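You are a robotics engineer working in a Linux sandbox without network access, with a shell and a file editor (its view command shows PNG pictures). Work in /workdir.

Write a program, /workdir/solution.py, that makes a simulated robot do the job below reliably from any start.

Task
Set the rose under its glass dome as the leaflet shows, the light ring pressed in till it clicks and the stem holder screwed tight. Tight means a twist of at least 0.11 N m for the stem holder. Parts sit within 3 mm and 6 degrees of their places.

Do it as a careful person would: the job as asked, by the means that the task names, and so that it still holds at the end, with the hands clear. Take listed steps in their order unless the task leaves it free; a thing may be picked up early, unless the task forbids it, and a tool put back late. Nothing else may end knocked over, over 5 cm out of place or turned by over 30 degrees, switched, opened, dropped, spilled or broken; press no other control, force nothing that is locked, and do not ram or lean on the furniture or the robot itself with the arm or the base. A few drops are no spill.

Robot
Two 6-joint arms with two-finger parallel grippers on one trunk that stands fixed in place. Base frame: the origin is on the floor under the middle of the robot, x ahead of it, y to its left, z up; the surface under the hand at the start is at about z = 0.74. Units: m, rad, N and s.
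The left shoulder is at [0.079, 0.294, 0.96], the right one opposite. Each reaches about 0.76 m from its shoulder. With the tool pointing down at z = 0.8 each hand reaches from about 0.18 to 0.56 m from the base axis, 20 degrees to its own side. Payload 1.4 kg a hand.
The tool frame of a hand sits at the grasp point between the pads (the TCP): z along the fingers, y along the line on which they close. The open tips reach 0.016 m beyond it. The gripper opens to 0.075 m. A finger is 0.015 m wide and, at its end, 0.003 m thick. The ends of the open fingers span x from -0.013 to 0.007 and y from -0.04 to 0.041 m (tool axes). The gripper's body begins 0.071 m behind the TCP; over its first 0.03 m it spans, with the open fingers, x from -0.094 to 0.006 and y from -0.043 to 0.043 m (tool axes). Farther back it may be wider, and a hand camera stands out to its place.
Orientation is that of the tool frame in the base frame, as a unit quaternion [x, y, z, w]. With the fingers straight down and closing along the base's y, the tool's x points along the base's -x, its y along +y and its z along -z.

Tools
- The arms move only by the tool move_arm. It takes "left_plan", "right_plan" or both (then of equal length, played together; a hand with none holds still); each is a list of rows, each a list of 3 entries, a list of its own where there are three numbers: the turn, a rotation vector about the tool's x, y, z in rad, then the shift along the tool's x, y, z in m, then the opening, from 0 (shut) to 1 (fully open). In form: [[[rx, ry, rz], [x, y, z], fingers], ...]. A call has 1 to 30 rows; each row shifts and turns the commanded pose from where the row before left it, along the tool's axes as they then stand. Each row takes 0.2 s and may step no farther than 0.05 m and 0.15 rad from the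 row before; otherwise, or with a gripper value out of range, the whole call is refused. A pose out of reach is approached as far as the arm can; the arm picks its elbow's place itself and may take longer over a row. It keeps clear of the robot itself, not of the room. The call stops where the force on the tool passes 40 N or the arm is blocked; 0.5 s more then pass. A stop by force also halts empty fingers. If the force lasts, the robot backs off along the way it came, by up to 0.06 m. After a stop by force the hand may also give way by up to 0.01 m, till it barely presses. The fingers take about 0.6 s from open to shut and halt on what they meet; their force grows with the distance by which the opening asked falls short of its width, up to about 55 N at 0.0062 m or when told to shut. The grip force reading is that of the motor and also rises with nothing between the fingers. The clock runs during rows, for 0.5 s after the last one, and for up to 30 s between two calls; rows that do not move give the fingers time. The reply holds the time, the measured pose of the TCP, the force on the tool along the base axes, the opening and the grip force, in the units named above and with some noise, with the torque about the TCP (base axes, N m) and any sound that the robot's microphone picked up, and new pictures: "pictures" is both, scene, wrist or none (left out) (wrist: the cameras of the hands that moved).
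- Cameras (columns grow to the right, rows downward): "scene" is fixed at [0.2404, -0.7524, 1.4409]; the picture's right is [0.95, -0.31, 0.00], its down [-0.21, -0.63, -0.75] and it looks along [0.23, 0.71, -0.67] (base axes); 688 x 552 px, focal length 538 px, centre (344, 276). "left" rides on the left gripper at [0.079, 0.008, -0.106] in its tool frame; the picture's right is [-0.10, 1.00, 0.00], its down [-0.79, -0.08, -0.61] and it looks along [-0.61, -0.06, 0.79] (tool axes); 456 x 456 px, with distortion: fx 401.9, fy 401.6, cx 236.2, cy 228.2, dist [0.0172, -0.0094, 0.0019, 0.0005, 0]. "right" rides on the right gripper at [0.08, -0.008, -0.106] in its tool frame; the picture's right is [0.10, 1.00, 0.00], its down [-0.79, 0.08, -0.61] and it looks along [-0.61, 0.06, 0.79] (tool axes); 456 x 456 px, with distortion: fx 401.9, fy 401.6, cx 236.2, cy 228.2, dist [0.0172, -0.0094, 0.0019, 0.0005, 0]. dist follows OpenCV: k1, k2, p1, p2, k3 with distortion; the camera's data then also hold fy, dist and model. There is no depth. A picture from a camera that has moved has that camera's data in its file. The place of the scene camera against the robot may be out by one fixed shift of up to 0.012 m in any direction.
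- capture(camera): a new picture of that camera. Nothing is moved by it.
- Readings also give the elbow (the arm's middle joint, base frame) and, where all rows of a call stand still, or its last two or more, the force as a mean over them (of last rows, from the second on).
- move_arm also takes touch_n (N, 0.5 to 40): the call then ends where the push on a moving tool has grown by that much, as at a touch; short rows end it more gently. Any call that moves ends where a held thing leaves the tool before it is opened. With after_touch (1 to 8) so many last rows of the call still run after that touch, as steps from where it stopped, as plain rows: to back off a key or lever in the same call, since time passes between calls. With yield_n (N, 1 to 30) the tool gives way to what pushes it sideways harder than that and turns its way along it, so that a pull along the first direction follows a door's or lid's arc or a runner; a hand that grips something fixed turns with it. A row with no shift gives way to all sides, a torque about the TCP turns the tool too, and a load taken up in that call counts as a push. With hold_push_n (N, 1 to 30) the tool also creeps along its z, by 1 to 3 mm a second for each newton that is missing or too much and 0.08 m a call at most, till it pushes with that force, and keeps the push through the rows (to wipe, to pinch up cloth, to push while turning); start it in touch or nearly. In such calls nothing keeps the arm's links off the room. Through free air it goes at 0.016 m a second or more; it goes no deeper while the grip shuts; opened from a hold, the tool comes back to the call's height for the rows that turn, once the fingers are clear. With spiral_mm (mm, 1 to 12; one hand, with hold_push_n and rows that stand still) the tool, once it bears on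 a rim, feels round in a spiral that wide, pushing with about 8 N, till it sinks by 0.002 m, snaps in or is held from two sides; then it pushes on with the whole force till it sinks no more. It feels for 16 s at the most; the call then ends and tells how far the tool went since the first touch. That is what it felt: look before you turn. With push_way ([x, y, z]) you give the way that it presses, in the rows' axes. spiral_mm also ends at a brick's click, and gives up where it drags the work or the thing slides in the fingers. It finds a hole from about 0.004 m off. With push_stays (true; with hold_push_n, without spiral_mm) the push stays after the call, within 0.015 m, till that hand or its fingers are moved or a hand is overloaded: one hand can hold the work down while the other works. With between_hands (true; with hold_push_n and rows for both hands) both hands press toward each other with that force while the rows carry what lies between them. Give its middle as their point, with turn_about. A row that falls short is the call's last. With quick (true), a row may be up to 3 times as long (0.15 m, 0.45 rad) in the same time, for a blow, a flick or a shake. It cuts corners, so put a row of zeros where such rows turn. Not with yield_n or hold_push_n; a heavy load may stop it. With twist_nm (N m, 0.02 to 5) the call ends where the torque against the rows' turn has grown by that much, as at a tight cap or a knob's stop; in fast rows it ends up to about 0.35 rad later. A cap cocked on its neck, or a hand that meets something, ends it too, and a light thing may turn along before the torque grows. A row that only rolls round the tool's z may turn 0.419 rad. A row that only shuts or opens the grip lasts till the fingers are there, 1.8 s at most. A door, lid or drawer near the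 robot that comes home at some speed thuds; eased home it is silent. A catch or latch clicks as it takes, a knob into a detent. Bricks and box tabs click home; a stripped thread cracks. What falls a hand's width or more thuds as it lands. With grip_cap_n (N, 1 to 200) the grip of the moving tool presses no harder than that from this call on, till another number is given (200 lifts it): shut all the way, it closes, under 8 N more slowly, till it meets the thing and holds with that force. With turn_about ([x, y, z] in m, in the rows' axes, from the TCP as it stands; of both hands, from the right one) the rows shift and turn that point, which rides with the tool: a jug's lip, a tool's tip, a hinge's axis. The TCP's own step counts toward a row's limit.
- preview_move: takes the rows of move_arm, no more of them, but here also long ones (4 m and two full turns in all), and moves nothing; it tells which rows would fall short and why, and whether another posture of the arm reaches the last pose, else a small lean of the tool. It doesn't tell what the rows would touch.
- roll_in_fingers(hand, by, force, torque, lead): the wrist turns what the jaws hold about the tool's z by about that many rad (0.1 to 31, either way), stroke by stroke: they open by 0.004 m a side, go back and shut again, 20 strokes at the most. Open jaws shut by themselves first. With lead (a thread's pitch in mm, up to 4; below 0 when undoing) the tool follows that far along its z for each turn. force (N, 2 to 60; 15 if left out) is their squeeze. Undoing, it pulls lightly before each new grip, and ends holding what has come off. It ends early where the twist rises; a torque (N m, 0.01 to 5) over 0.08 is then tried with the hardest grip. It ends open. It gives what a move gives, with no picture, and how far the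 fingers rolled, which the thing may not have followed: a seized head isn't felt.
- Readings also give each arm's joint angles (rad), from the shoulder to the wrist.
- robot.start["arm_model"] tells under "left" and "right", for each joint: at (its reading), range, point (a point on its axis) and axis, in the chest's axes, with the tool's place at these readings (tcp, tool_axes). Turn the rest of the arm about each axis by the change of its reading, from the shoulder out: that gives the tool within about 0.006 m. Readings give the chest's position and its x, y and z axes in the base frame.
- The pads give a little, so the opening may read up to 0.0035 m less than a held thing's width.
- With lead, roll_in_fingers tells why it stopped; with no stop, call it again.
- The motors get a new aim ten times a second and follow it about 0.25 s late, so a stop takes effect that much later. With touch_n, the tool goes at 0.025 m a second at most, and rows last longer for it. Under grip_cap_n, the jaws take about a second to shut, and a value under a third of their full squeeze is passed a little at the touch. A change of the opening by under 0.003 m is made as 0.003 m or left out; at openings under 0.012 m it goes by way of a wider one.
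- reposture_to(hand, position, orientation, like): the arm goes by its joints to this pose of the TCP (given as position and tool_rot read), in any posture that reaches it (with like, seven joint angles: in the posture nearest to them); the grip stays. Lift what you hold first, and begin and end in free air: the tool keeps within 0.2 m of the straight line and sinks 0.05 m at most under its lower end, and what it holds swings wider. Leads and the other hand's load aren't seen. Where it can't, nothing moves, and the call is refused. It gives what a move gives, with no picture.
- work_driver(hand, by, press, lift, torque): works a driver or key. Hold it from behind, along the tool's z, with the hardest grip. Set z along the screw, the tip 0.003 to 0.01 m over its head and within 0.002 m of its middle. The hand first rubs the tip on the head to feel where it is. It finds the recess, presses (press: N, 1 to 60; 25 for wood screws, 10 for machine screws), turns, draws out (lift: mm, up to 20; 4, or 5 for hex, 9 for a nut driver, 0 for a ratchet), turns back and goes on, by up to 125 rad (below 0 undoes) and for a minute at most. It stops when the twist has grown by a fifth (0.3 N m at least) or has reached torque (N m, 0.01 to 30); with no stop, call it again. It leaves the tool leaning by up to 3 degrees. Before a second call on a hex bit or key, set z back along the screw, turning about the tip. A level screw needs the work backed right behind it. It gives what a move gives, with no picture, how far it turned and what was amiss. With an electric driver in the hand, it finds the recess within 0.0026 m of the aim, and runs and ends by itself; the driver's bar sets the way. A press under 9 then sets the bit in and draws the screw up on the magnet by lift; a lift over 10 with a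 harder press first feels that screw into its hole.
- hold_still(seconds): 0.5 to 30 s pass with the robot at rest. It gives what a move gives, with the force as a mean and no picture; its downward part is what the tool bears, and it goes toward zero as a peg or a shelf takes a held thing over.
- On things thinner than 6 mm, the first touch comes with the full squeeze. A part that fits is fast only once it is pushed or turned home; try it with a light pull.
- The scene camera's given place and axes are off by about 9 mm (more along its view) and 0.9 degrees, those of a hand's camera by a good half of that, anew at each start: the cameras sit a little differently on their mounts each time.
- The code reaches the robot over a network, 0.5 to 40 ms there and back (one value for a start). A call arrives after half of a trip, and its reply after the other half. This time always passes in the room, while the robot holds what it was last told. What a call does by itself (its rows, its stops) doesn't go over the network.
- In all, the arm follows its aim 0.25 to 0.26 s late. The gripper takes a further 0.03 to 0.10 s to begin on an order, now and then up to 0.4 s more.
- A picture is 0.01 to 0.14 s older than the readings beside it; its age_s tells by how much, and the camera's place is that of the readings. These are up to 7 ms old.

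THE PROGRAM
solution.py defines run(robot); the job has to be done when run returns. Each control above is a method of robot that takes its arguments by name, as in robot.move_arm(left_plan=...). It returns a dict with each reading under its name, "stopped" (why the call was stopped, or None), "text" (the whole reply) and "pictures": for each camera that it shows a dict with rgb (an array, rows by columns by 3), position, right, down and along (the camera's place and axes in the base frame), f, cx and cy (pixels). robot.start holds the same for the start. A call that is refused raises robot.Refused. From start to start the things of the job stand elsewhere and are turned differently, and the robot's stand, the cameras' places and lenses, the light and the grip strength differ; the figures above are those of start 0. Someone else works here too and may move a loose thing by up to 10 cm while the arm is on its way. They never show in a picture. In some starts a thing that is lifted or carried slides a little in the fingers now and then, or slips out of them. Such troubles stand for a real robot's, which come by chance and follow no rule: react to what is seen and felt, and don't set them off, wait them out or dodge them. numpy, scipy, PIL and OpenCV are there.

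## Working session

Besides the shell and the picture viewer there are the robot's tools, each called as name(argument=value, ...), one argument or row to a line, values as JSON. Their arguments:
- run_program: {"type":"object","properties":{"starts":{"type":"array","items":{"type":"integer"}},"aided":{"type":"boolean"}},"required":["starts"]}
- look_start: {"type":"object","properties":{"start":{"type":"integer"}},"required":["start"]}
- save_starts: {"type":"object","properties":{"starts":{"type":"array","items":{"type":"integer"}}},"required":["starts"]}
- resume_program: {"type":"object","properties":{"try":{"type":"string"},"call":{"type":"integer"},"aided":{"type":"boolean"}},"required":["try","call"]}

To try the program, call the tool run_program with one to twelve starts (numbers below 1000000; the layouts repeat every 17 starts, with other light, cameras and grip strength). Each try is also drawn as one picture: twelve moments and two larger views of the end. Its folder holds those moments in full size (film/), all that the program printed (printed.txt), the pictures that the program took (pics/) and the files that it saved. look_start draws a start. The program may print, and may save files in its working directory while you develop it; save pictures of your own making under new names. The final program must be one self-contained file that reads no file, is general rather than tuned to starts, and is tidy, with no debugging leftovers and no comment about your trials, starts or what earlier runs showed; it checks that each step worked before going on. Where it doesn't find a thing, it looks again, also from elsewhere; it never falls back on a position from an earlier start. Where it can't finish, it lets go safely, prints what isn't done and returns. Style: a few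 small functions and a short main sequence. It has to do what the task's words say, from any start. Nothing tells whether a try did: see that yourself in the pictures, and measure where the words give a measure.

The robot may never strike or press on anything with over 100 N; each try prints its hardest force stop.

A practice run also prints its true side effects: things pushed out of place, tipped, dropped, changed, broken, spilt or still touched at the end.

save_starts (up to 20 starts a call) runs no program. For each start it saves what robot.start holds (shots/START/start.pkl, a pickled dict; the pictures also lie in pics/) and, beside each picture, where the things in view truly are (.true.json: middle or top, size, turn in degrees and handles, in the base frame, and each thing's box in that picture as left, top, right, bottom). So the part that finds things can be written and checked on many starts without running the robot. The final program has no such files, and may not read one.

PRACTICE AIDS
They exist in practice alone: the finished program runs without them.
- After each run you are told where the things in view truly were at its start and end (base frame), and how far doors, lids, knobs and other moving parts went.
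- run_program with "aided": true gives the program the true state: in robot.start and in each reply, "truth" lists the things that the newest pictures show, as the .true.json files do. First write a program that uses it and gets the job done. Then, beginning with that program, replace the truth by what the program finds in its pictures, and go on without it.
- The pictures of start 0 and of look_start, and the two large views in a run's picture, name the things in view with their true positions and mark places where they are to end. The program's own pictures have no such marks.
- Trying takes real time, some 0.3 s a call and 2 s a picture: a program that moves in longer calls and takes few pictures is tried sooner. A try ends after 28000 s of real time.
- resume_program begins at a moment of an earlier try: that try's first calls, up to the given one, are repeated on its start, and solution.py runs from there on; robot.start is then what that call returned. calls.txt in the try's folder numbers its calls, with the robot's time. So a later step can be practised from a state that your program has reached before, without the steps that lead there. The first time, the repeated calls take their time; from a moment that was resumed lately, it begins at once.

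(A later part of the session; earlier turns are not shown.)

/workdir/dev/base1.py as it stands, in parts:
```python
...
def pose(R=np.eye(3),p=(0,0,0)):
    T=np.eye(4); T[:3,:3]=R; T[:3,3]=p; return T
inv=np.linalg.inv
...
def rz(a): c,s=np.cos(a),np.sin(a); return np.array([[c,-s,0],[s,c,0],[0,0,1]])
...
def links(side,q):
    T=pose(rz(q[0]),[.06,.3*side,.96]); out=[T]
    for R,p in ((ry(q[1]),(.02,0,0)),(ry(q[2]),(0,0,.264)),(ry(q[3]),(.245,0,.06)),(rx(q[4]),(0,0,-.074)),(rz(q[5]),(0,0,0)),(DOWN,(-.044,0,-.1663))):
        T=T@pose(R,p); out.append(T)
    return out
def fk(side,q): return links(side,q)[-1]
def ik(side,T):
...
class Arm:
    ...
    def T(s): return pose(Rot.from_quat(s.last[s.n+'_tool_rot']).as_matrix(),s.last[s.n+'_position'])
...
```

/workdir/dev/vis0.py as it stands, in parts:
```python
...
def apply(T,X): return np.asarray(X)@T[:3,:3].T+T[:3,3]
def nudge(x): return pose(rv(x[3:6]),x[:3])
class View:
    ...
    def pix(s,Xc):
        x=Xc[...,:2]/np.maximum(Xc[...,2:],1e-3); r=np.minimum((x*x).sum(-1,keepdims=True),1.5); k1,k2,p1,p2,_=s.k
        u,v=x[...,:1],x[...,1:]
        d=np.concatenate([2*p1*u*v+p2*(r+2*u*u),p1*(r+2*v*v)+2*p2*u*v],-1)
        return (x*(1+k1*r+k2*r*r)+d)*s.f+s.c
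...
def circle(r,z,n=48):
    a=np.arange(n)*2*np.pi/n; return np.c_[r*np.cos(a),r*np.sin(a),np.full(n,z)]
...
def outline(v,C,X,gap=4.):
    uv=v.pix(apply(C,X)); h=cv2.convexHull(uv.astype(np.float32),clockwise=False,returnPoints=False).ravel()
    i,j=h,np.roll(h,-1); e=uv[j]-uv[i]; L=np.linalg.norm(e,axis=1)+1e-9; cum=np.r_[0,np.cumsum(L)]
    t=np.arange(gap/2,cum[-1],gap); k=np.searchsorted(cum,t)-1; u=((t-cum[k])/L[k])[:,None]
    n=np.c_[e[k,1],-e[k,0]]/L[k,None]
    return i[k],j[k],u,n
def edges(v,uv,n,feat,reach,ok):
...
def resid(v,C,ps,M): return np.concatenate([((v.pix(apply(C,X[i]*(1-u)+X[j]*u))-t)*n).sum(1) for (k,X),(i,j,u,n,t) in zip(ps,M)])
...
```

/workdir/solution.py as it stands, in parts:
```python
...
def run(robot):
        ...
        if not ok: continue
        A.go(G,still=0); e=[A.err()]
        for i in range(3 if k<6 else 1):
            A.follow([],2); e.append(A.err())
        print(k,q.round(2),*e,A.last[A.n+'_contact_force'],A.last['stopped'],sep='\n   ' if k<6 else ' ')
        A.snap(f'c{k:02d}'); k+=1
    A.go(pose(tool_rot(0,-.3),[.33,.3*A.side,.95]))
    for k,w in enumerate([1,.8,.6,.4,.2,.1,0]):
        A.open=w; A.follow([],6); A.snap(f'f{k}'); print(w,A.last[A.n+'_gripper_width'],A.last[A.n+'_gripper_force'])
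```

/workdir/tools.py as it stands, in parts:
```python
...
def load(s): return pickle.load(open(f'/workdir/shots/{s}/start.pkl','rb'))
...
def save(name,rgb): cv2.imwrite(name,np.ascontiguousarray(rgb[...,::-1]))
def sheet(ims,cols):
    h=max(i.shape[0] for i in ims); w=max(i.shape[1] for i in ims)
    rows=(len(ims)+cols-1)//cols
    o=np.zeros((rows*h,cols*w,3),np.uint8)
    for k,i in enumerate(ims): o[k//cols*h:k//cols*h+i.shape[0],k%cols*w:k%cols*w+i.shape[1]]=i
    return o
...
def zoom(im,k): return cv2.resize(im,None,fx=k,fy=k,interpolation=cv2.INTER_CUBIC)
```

View /workdir/tmp/a.png

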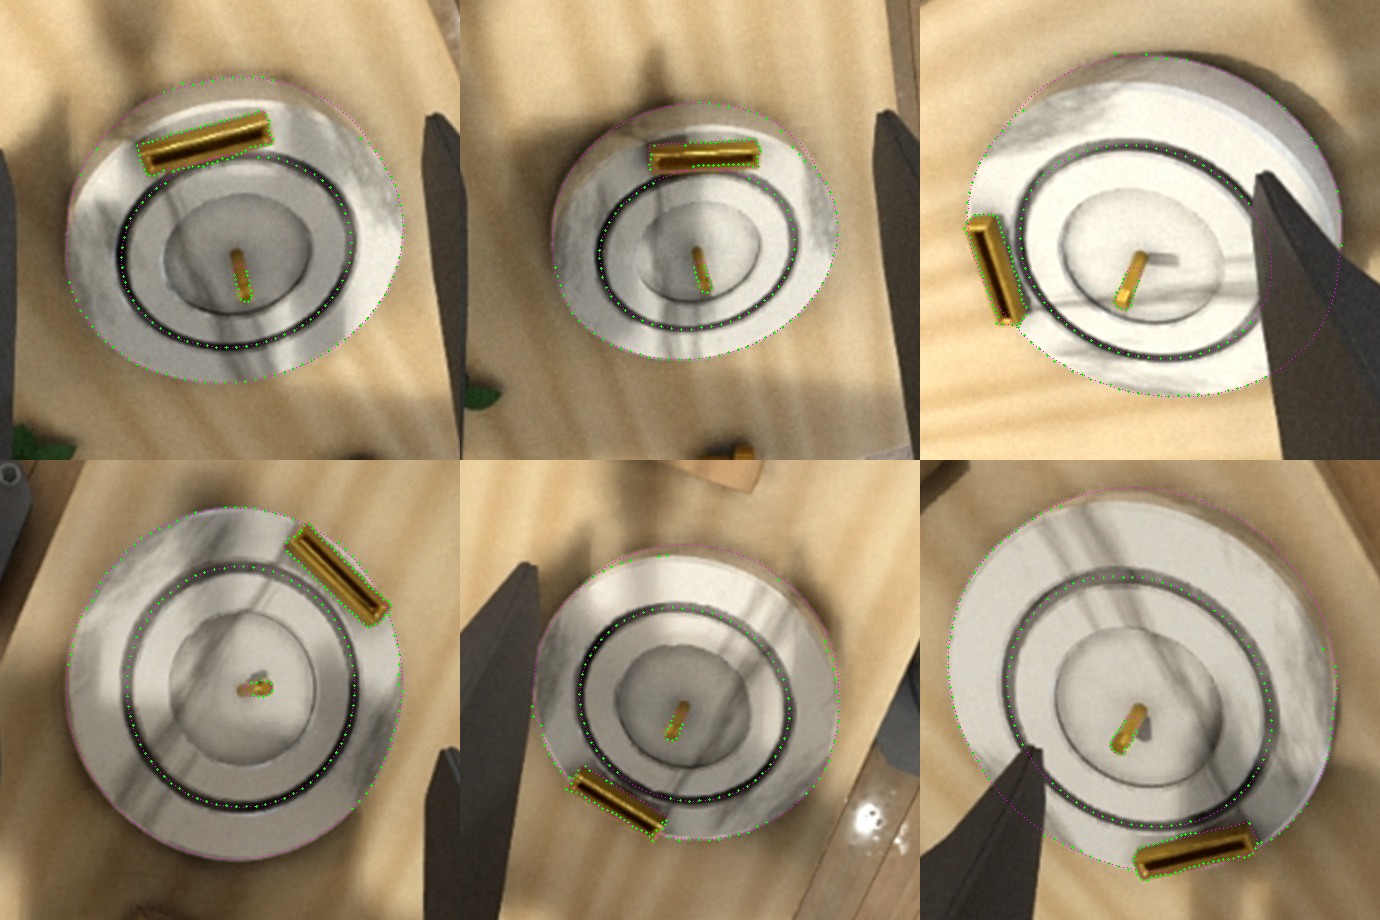

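```bash
cd /workdir; cat > tmp/fit2.py <<'E'
import sys; sys.path[:0]=['/workdir/dev']
from vis0 import *
g,res=pickle.load(open('/workdir/tmp/fit1.pkl','rb'))
def log6(T): return np.r_[T[:3,3],Rot.from_matrix(T[:3,:3]).as_rotvec()]
AX=[2,1,1,1,0,2]
MASS=[(1,(0,0,.13),1.45),(2,(.12,0,.05),.98),(3,(0,0,-.06),.47),(4,(0,0,-.04),.4),(5,(0,0,-.09),.5)]
def grav(side,q):
    L=links(side,q); tau=np.zeros(6)
    for j in range(6):
        for i,c,m in MASS:
            if i>=j: tau[j]+=L[j][:3,AX[j]]@np.cross(apply(L[i],c)-L[j][:3,3],[0,0,-9.81*m])
    return tau
for run in ['004_start6','004_start1']:
    D=[r for r in res if r['run']==run and min(r['n'])>8]; h=D[0]['hand']; side=1 if h=='left' else -1
    Ts=[pose(Rot.from_quat(r['arm'][h+'_tool_rot']).as_matrix(),r['arm'][h+'_position']) for r in D]
    Ms=np.array([log6(inv(T)@r['cam']) for T,r in zip(Ts,D)]); print(run,len(D),'mount',Ms.mean(0),Ms.std(0))
    M0=nudge(Ms.mean(0))
    for r in D:
        r['q']=ik(side,r['cam']@inv(M0)); r['tau']=grav(side,r['q']); r['dq']=ik(side,r['cmd'])-r['q']
    def model(x,r,use):
        q=r['q']+x[:6]
        if 'g' in use: q=q+x[18:24]*r['tau']
        if 'b' in use: q=q+x[24:30]*np.tanh(r['dq']/.003)
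        if 's' in use: q=q+x[30:36]*r['q']
        return fk(side,q)@M0@nudge(x[6:12])
    def f(x,use):
        W=D[0]['W']@nudge(x[12:18]*[1,1,1,0,0,1]+[0,0,.0065,0,0,0])
        return np.r_[np.concatenate([log6(inv(W)@model(x,r,use)@r['C'])*[1e3,1e3,1e3,200,200,200] for r in D]),x[:12]*5,x[12:18]*[2e3,2e3,1e3,1,1,200],x[18:]*10]
    for use in ['','g','gb','gbs']:
        s=least_squares(f,np.zeros(36),args=(use,),loss='soft_l1'); x=s.x; e=s.fun[:6*len(D)].reshape(-1,6)/[1,1,1,3.49,3.49,3.49]
        print(use,'rms mm/deg',e.std(0).round(2)); print('  dq',np.degrees(x[:6]).round(2),'mount',(x[6:9]*1e3).round(1),np.degrees(x[9:12]).round(2),'W',(x[12:15]*1e3).round(1),np.degrees(x[17]).round(2))
        if use: print('  g',np.degrees(x[18:24]).round(2),'b',np.degrees(x[24:30]).round(2),'s',x[30:36].round(3))
E
time python3 tmp/fit2.py
```

```text
004_start6 34 mount [ 0.0794  0.0075 -0.1071 -0.4968 -0.5476  1.6017] [0.0005 0.0003 0.0002 0.0009 0.0009 0.0006]
 rms mm/deg [0.97 0.75 0.88 0.23 0.27 0.25]
  dq [ 1.4  -0.71  1.49  3.94 -0.77 -0.48] mount [ 3.1  4.5 -1.6] [ 0.1  -0.43  0.25] W [-20.5  -0.1   2.9] 1.25
g rms mm/deg [0.61 0.81 0.78 0.25 0.19 0.25]
  dq [ 1.42  0.37  0.84  4.56 -0.75 -0.51] mount [3.  1.8 2.2] [ 0.06 -0.44  0.29] W [-17.3  -0.1   0.3] 1.22
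  g [-0.   -0.07 -0.13  0.9   0.06  0.  ] b [0. 0. 0. 0. 0. 0.] s [0. 0. 0. 0. 0. 0.]
gb rms mm/deg [0.56 0.8  0.78 0.25 0.19 0.23]
  dq [ 1.56  0.53  0.31  4.62 -0.75 -0.55] mount [3.1 1.9 2.2] [ 0.06 -0.44  0.32] W [-16.7  -0.1   0.5] 1.16
  g [-0.   -0.08 -0.05  0.72 -0.04  0.  ] b [-0.19 -0.02 -0.   -0.06 -0.03  0.01] s [0. 0. 0. 0. 0. 0.]
gbs rms mm/deg [0.58 0.79 0.63 0.24 0.16 0.25]
  dq [ 1.33  0.93 -2.81  5.13 -0.79 -0.51] mount [2.8 1.8 2.5] [ 0.05 -0.38  0.32] W [-12.9  -0.1   0.6] 1.27
  g [ 0.   -0.02  0.36  0.09  3.33  0.  ] b [-0.11 -0.04 -0.02 -0.08 -0.03  0.08] s [-0.012  0.001  0.014  0.008  0.034 -0.003]
004_start1 35 mount [ 0.0798 -0.008  -0.1061 -0.5338 -0.4839  1.4167] [0.0004 0.0006 0.0002 0.0008 0.0014 0.0007]
 rms mm/deg [1.   0.66 1.17 0.34 0.25 0.34]
  dq [-0.85 -0.15  0.5  -0.54  1.94 -0.14] mount [-1.8  5.   2.5] [-0.28 -0.22  0.03] W [-0.4 -1.1  2.4] -0.3
g rms mm/deg [0.69 0.7  1.19 0.31 0.21 0.34]
  dq [-0.89 -1.12 -0.73 -0.4   1.89 -0.16] mount [-2.   3.1  4.9] [-0.23 -0.18  0.08] W [-0.1 -0.3  0.2] -0.36
  g [-0.    0.1   0.29  0.78  1.03  0.  ] b [0. 0. 0. 0. 0. 0.] s [0. 0. 0. 0. 0. 0.]
gb rms mm/deg [0.66 0.65 1.17 0.3  0.21 0.34]
  dq [-0.89 -1.06 -0.78 -0.22  1.89 -0.13] mount [-2.1  2.7  5.3] [-0.23 -0.16  0.06] W [-0.1 -0.4  0.3] -0.31
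  g [0.   0.1  0.27 0.77 1.01 0.  ] b [-0.04 -0.09 -0.03 -0.05 -0.02 -0.02] s [0. 0. 0. 0. 0. 0.]
gbs rms mm/deg [0.67 0.65 1.15 0.28 0.21 0.34]
  dq [-0.84 -2.    0.72 -0.06  1.9  -0.14] mount [-2.1  3.2  4.8] [-0.23 -0.18  0.06] W [-0.2 -0.4  0.1] -0.3
  g [ 0.    0.31 -0.05  1.22 -0.65  0.  ] b [-0.05 -0.09 -0.04 -0.07 -0.02  0.02] s [-0.002 -0.024  0.005  0.014 -0.016 -0.001]
real	0m13.946s
user	0m14.093s
sys	0m0.044s
```

```bash
cd /workdir; cat > tmp/fit3.py <<'E'
exec(open('/workdir/tmp/fit2.py').read().split("for run in")[0])
for run in ['004_start6','004_start1']:
    D=[r for r in res if r['run']==run and min(r['n'])>8]; h=D[0]['hand']; side=1 if h=='left' else -1
    Ts=[pose(Rot.from_quat(r['arm'][h+'_tool_rot']).as_matrix(),r['arm'][h+'_position']) for r in D]
    Ms=np.array([log6(inv(T)@r['cam']) for T,r in zip(Ts,D)]); M0=nudge(Ms.mean(0))
    W=D[0]['W']@pose(p=[0,0,.0065])
    def qj(r):
        j=np.array(r['arm'][h+'_joint angles']); return np.array([-side*j[0],j[1],j[3]-np.pi/2,j[4]-np.pi/2,side*(j[5]-np.pi/2),side*j[6]])
    for r,T in zip(D,Ts): r['T']=T
    e=np.array([log6(inv(fk(side,qj(r)))@r['T']) for r in D]); print('joint fk vs tool',e.mean(0)*1e3,e.std(0)*1e3)
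    e=np.array([log6(inv(fk(side,qj(r))@M0)@r['cam']) for r in D]); print('joint fk vs cam',e.mean(0)*1e3,e.std(0)*1e3)
    for r in D[:12]:
        Tt=W@inv(r['C'])@inv(M0); Tr=r['cam']@inv(M0); q=ik(side,Tr); Z=rz(-q[0])
        print(q.round(2),(Z@(Tt[:3,3]-Tr[:3,3])*1e3).round(1),np.degrees(Z@Rot.from_matrix(Tt[:3,:3]@Tr[:3,:3].T).as_rotvec()).round(1),(Z@(Tr[:3,3]-r['T'][:3,3])*1e3).round(1))
    for src in ['cam','tool','joint']:
      for r in D:
        r['q']={'cam':ik(side,r['cam']@inv(M0)),'tool':ik(side,r['T']),'joint':qj(r)}[src]; r['tau']=grav(side,r['q'])
      def model(x,r,use):
        q=r['q']+x[:6]
        if 'g' in use: q=q+x[18:24]*r['tau']
        T=fk(side,q)
        if 'k' in use: p0=fk(side,r['q'])[:3,3]; T[:3,3]=p0+(T[:3,3]-p0)*(1+x[24]*10)
        if 'p' in use: T[:3,3]=fk(side,q+x[24:30])[:3,3]
        return T@M0@nudge(x[6:12])
      def f(x,use):
        W2=W@nudge(x[12:18]*[1,1,1,0,0,1])
        return np.r_[np.concatenate([log6(inv(W2)@model(x,r,use)@r['C'])*[1e3,1e3,1e3,200,200,200] for r in D]),x[:12]*5,x[12:18]*[1e2,1e2,1e2,1,1,200],x[18:]*10]
      for use in (['','k','p','kg'] if src=='cam' else ['']):
        s=least_squares(f,np.zeros(30),args=(use,),loss='soft_l1'); x=s.x; e=s.fun[:6*len(D)].reshape(-1,6)/[1,1,1,3.49,3.49,3.49]
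        print(src,use,'rms',e.std(0).round(2),'dq',np.degrees(x[:6]).round(2),'mount',(x[6:9]*1e3).round(1),np.degrees(x[9:12]).round(2),'W',(x[12:15]*1e3).round(1),np.degrees(x[17]).round(2))
        if use: print('      g',np.degrees(x[18:24]).round(2),'k',round(1+x[24]*10,2),np.degrees(x[24:30]).round(2))
E
time python3 tmp/fit3.py
```

```text
joint fk vs tool [-0.103  -0.0411 -0.0165  0.345   0.1285 -0.1658] [0.2641 0.2884 0.2152 1.2978 1.2117 0.9633]
joint fk vs cam [-0.0061  0.107   0.0524  0.0944 -0.1798 -0.3489] [0.263  0.3626 0.3016 0.9445 0.7977 1.074 ]
[-0.51  0.39  0.04 -0.41 -0.06  1.68] [-6.7 14.   0.7] [-0.8  4.7 -0.9] [-0.  -0.8  0.1]
[-0.38  0.11  0.11 -0.12  0.27 -0.69] [1.4 3.6 3.8] [-0.6  5.  -0.2] [ 0.2  0.2 -0.2]
[ 0.15  0.31  0.07 -0.34 -0.08 -1.81] [-0.2 -6.3 -0. ] [-0.6  4.7 -0.8] [ 0.2 -0.3  0.1]
[ 0.4  -0.01  0.51 -0.56 -0.46 -1.64] [-2.3 -9.1 -1.1] [-0.6  4.7 -0.7] [ 0.  -0.7  0.1]
[-0.17 -0.15  0.58 -0.71 -0.06 -0.83] [-1.5  3.6 -5. ] [-0.8  5.  -0.7] [ 0.6 -0.1 -0.2]
[-0.57  0.54 -0.35 -0.17 -0.07  1.99] [-7.3 15.5  1.7] [-1.2  4.3 -0.5] [ 0.3 -0.6  0.2]
[-0.19  0.34  0.17 -0.3  -0.32  0.86] [ 2.5 10.1  6. ] [-1.7  4.6 -1. ] [-0.6 -0.7  0. ]
[ 0.02  0.26  0.21 -0.42 -0.24 -1.45] [ 1.3 -2.4  0.8] [-0.8  4.7 -1. ] [ 0.4 -0.2  0.2]
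[-0.54  0.69 -0.21 -0.24  0.15  1.9 ] [-4.7 13.1  4. ] [-1.1  4.6 -0.1] [-0.4 -0.4  0.3]
[-0.25 -0.03  0.75 -0.94 -0.12  0.93] [-2.8  8.8 -4.1] [-0.6  4.8 -0.7] [-0.  -0.8  0. ]
[-0.06  0.19  0.39 -0.53 -0.28 -0.38] [2.9 2.9 2.8] [-1.   4.5 -0.9] [ 0.  -0.6  0.1]
[-0.18 -0.01  0.53 -0.65 -0.11  1.08] [-2.7  7.6 -2. ] [-0.8  4.9 -0.7] [-0.2 -0.5  0.1]
cam  rms [0.77 0.78 0.95 0.23 0.26 0.25] dq [-0.   -1.08  1.53  4.26 -0.81 -0.4 ] mount [ 2.6  5.3 -2.8] [ 0.1  -0.37  0.19] W [-22.   -8.3   6.2] 0.03
cam k rms [0.71 0.79 0.91 0.23 0.26 0.25] dq [ 0.12 -0.65  1.    4.36 -0.8  -0.42] mount [ 2.6  5.6 -3.3] [ 0.1  -0.38  0.21] W [-22.7  -7.7   7. ] 0.11
      g [0. 0. 0. 0. 0. 0.] k 1.12 [0.69 0.   0.   0.   0.   0.  ]
cam p rms [0.7  0.75 0.88 0.24 0.25 0.25] dq [-0.15 -0.36  0.83  4.22 -0.86  0.03] mount [ 3.8  5.5 -3.2] [ 0.12 -0.52  0.43] W [-22.4  -6.7   7.1] 0.03
      g [ 0. -0.  0. -0.  0. -0.] k 1.09 [ 0.49 -0.23  0.07  0.86 -0.02  0.18]
cam kg rms [0.63 0.72 0.71 0.25 0.17 0.25] dq [ 0.11 -0.39  1.57  4.83 -0.78 -0.44] mount [2.7 3.1 0. ] [ 0.08 -0.39  0.23] W [-20.4  -7.8   4.6] 0.06
      g [ 0.   -0.02 -0.25  0.89  0.07  0.  ] k 1.06 [0.33 0.   0.   0.   0.   0.  ]
tool  rms [0.77 0.74 0.9  0.22 0.26 0.26] dq [ 0.02 -1.03  1.58  4.16 -0.79 -0.41] mount [ 2.9  4.7 -2.2] [ 0.11 -0.38  0.19] W [-22.1  -7.7   4.8] 0.03
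joint  rms [0.85 0.73 0.89 0.24 0.26 0.24] dq [ 0.02 -1.03  1.34  4.41 -0.81 -0.41] mount [ 2.8  4.5 -1.8] [ 0.11 -0.39  0.19] W [-21.8  -7.9   5.4] 0.03
joint fk vs tool [-0.0888 -0.0668  0.0143  0.1562  0.0401  0.3174] [0.2402 0.2443 0.2716 1.0745 1.0664 0.927 ]
joint fk vs cam [-0.0333  0.0632  0.0614  0.0546 -0.3141  0.1584] [0.5843 0.3746 0.2811 1.2252 1.1842 0.8009]
[ 0.34  0.23  0.27 -0.43 -0.02  0.83] [ 5.   3.8 -2.1] [ 2.  -0.2 -1.2] [-0.6  0.4 -0.1]
[ 0.61  0.07  0.15 -0.41  0.23 -1.71] [-3.2 -7.   1. ] [ 2.   0.1 -1.1] [-0.5  0.  -0. ]
[-0.17  0.25  0.25 -0.39  0.32  1.85] [1.3 6.1 4. ] [ 1.9 -0.5 -1.2] [-0.4 -0.2  0.3]
[ 0.06  0.09  0.46 -0.57  0.53 -1.23] [ 1.7 -4.3  1.3] [ 0.7 -0.  -0.7] [-0.2 -0.4 -0. ]
[ 0.83  0.2   0.21 -0.53 -0.26 -1.81] [-5.9 -4.4 -1.4] [ 1.8 -0.1 -0.7] [-0.5  0.3  0.3]
[ 0.19  0.22  0.1  -0.26 -0.04  1.21] [ 2.9  5.8 -1.7] [ 2.  -0.7 -1. ] [-0.6  0.3 -0.1]
[ 0.2   0.37  0.28 -0.58  0.27  1.16] [4.4 4.1 1. ] [ 1.7 -0.4 -1.1] [-0.8  0.3 -0.1]
[ 0.54  0.07  0.3  -0.43 -0.3   1.27] [ 0.9  6.2 -6.1] [ 2.1 -0.4 -1.1] [-0.7  0.5 -0. ]
[ 0.78  0.24  0.43 -0.69 -0.25 -0.11] [ 3.3 -1.6 -4.8] [ 1.7 -0.4 -0.8] [-0.1  0.1  0.1]
[ 0.59  0.05  0.23 -0.35 -0.14  1.08] [ 2.2  7.8 -3.7] [ 1.7 -0.3 -0.5] [-0.7  0.7  0.2]
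[ 0.75  0.55 -0.1  -0.21 -0.15 -1.2 ] [ 0.1 -6.  -1.2] [ 1.8 -0.6 -1.7] [-0.2  0.3 -0.1]
[ 0.76  0.28  0.19 -0.47 -0.17  0.12] [ 3.9  0.8 -4.8] [ 1.6 -0.2 -1. ] [-0.3  0.4 -0. ]
cam  rms [0.9  0.74 1.11 0.33 0.25 0.34] dq [-0.52 -0.06 -0.17  0.01  1.95 -0.16] mount [-1.8  5.1  2.5] [-0.27 -0.23  0.04] W [ 0.1 -3.4  4.9] -0.01
cam k rms [0.9  0.73 1.11 0.33 0.25 0.34] dq [-0.49 -0.04 -0.18 -0.01  1.94 -0.17] mount [-1.8  5.1  2.6] [-0.27 -0.23  0.04] W [ 0.2 -3.6  4.7] 0.0
      g [0. 0. 0. 0. 0. 0.] k 1.05 [0.28 0.   0.   0.   0.   0.  ]
cam p rms [0.92 0.64 1.13 0.33 0.25 0.34] dq [-0.56  0.08 -0.55  0.24  1.9  -3.49] mount [-9.8  5.6  1.9] [-0.25  1.85 -2.61] W [ 1.7 -3.7  4.8] -0.02
      g [-0. -0.  0.  0. -0. -0.] k 1.03 [ 0.19  0.25  0.09  0.29  0.26 -1.7 ]
cam kg rms [0.66 0.72 1.13 0.31 0.21 0.34] dq [-0.49 -0.62 -0.88 -0.28  1.9  -0.18] mount [-1.9  2.9  5.6] [-0.23 -0.21  0.08] W [ 0.6 -3.4 -0.2] -0.02
      g [-0.    0.07  0.23  0.74  0.85  0.  ] k 1.1 [0.58 0.   0.   0.   0.   0.  ]
tool  rms [0.93 0.77 1.16 0.32 0.24 0.34] dq [-0.56 -0.07 -0.16 -0.04  2.   -0.14] mount [-1.7  5.3  2.7] [-0.29 -0.25  0.  ] W [-0.5 -3.7  4.9] -0.01
joint  rms [0.92 0.93 1.18 0.34 0.24 0.33] dq [-0.61  0.04 -0.33  0.02  2.01 -0.13] mount [-1.7  5.3  2.8] [-0.28 -0.25 -0.01] W [-1.1 -3.9  5. ] -0.01
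real	0m17.420s
user	0m17.558s
sys	0m0.052s
```

```bash
cd /workdir
python3 -c "
from tools import *
def g(r,t): return list(pickle.load(open(f'runs/{r}/{t}.pkl','rb'))['pictures'].values())[0]['rgb']
br=lambda im:(255*(im/255.)**.55).astype(np.uint8)
a=g('004_start6','c20')
ims=[zoom(br(a[150:300,50:200]),3),zoom(br(a[150:300,300:450]),3),zoom(br(g('004_start1','f4')[150:300,170:320]),3),zoom(br(load(2)['pictures']['scene']['rgb'][40:190,375:550]),3),zoom(br(load(4)['pictures']['scene']['rgb'][90:300,300:545]),2),zoom(br(load(16)['pictures']['scene']['rgb'][120:330,20:250]),2)]
save('tmp/a.png',sheet(ims,3))
"
```

```text
(no output)
```

View /workdir/tmp/a.png

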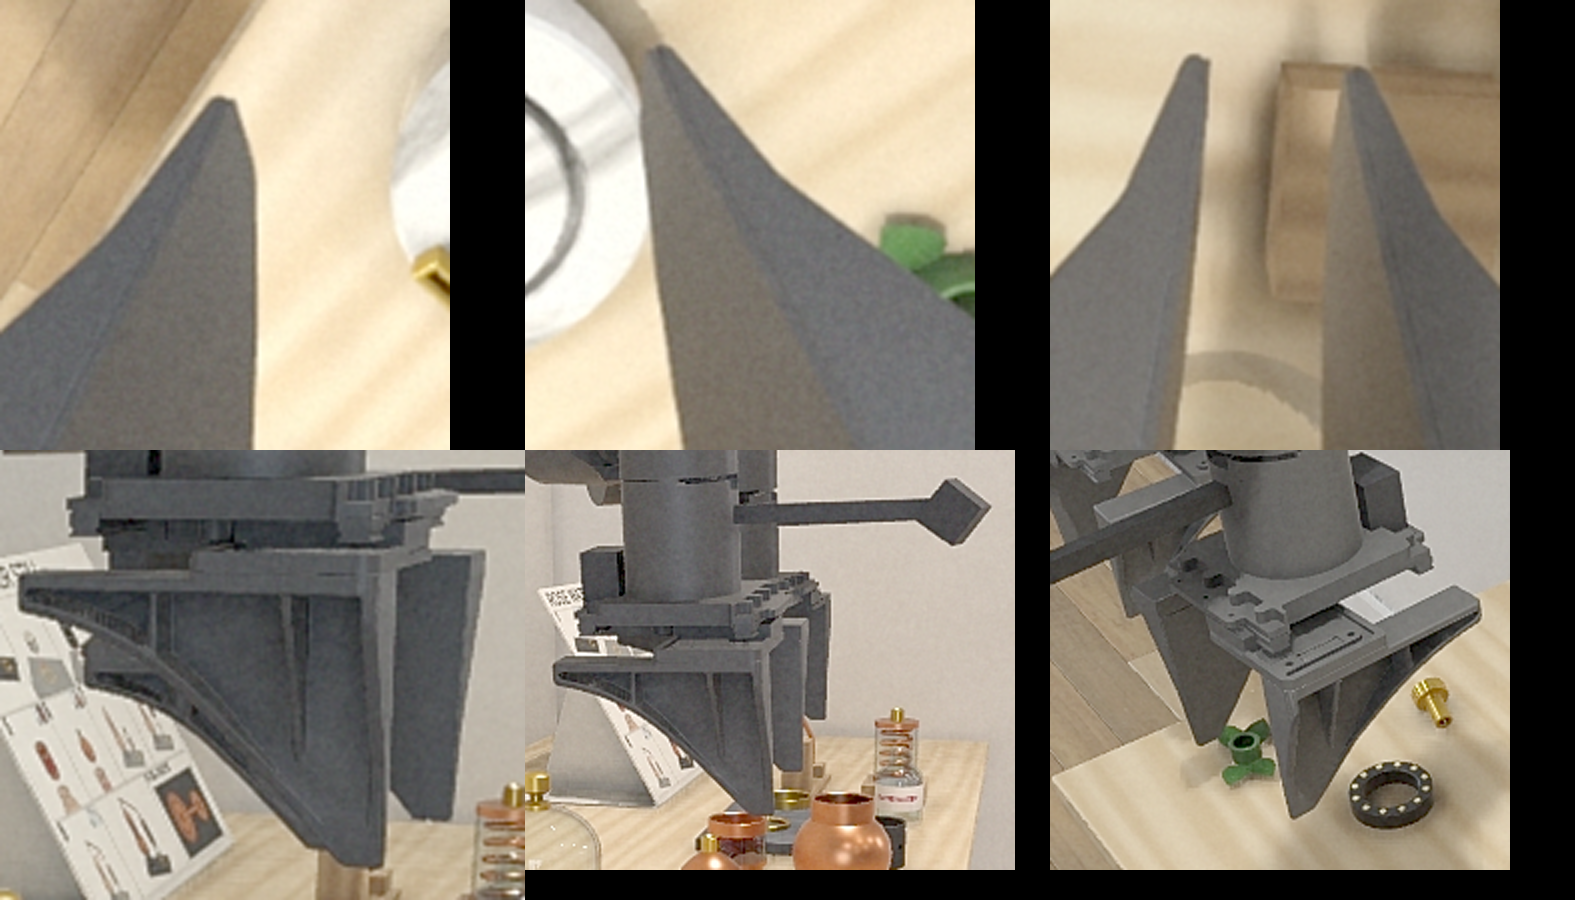

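```bash
cd /workdir; cat > tmp/fit4.py <<'E'
import sys; sys.path[:0]=['/workdir/dev']
from vis0 import *
from tools import load
MOUNT={'left':nudge(np.array([.0794,.0078,-.1071,-.4968,-.5476,1.6017])),'right':nudge(np.array([.0798,-.0078,-.1061,-.5338,-.4839,1.4167]))}
def ok_dark(A,B,st): return (A[:,1]<85)&(B[:,1]>A[:,1]+45)&(st>.3)
F0=dict(xa=.005,t0=.0025,xb=-.005,xc=-.011,zc=.009,xd=-.028,zd=-.012,t1=.007,ze=-.002,y0=0.)
def fparts(g,w):
    X=np.array([[g['xa'],0,.016],[g['xa'],g['t0'],.016],[g['xb'],0,.016],[g['xc'],0,g['zc']],[g['xd'],0,g['zd']],[g['xa'],g['t1'],g['ze']],[g['xa'],0,-.03]])+[0,w/2+g['y0'],0]
    return [('f',X),('f',X*[1,-1,1])]
def fmatch(v,C,g,w,reach):
    out=[]
    for k,X in fparts(g,w):
        i,j,u,n=outline(v,C,X,1.5); P=X[i]*(1-u)+X[j]*u; t,good=edges(v,v.pix(apply(C,P)),n,-v.l,reach,ok_dark); good&=(i!=6)&(j!=6)&(P[:,2]>-.008)
        out.append((i[good],j[good],u[good],n[good],t[good]))
    return out
cams=[]
for s in range(17):
    for h in MOUNT:
        vs=[(View(load(s)['pictures'][h]),.075)]
        if (s,h) in((6,'left'),(1,'right')):
            for t in ['f0','f1','f2','f3','f4','c20','c21','c22']:
                o=pickle.load(open(f'/workdir/runs/004_start{s}/{t}.pkl','rb')); vs.append((View(o['pictures'][h]),o['arm'][h+'_gripper_width']))
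        cams.append([h,vs,np.zeros(6),s])
g=dict(F0); keys=list(g)[:-1]
Cof=lambda h,x: inv(MOUNT[h]@nudge(x))
PR=np.r_[[1/.003]*3,[1/.005]*3]
for it,reach in enumerate([22,14,8,5,3,3,3,3]):
    H=np.eye(len(keys))*1e5; b=np.zeros(len(keys)); st=[]; rs=[]
    for c in cams:
        h,vs,x,s=c; Ms=[fmatch(v,Cof(h,x),g,w,reach) for v,w in vs]
        f=lambda x,g: np.r_[np.concatenate([resid(v,Cof(h,x),fparts(g,w),M) for (v,w),M in zip(vs,Ms)]),x*PR]
        c[2]=x=least_squares(f,x,args=(g,),loss='cauchy',f_scale=max(1,reach/3),x_scale=1/PR).x
        r=f(x,g); wt=1/np.sqrt(1+(r/.7)**2); wt[-6:]=1; rs.append(np.median(np.abs(r[:-6])))
        Jp=np.array([(f(x+e*1e-5,g)-r)/1e-5 for e in np.eye(6)]).T*wt[:,None]
        Jg=np.array([(f(x,{**g,k:g[k]+1e-5})-r)/1e-5 for k in keys]).T*wt[:,None]
        Pm=np.linalg.pinv(Jp); Jr=Jg-Jp@(Pm@Jg); H+=Jr.T@Jr; b+=Jr.T@(r*wt); st.append((Pm@(r*wt),Pm@Jg))
    if it>1:
        d=-np.linalg.solve(H,b)
        for k,x in zip(keys,d): g[k]+=x
        for c,(a,B) in zip(cams,st): c[2]=c[2]-a-B@d
print({k:round(float(x)*1e3,2) for k,x in g.items()}); print(np.round(rs,2))
X=np.array([c[2] for c in cams])*1e3; print(X.mean(0),X.std(0)); print(X[12],X[3])
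ims=[]
for c in (cams[12],cams[3],cams[5]):
    h,vs,x,s=c; v,w=vs[0]; im=zoom(v.rgb,3).copy()
    for k,X in fparts(g,w):
        i,j,u,n=outline(v,Cof(h,x),X,1)
        for p in v.pix(apply(Cof(h,x),X[i]*(1-u)+X[j]*u)): cv2.circle(im,tuple(np.round(p*3+1).astype(int).tolist()),0,(255,0,255),-1)
    ims.append(im[450:750,200:1200])
save('/workdir/tmp/a.png',sheet(ims,1))
E
time python3 tmp/fit4.py
```

```text
{'xa': 7.05, 't0': 2.74, 'xb': -3.94, 'xc': -16.44, 'zc': 2.12, 'xd': -30.25, 'zd': -19.29, 't1': 7.39, 'ze': -10.1, 'y0': 0.0}
[0.1  0.09 0.1  0.13 0.13 0.11 0.07 0.08 0.1  0.12 0.1  0.08 0.13 0.08 0.08 0.08 0.11 0.07 0.11 0.09 0.13 0.13 0.09 0.1  0.09 0.1  0.09 0.13 0.1  0.11 0.07
 0.08 0.13 0.09]
[ 0.3558 -0.9735  1.2316  0.5604  0.2688 -0.1307] [3.2404 3.0856 5.2722 2.3207 2.5078 5.2976]
[-0.0019  1.8105  0.5334  4.0498  4.9973 -8.9483] [-2.1252  2.1415  6.3135 -2.1912 -3.2158  2.6706]
real	0m4.377s
user	0m4.233s
sys	0m0.304s
```

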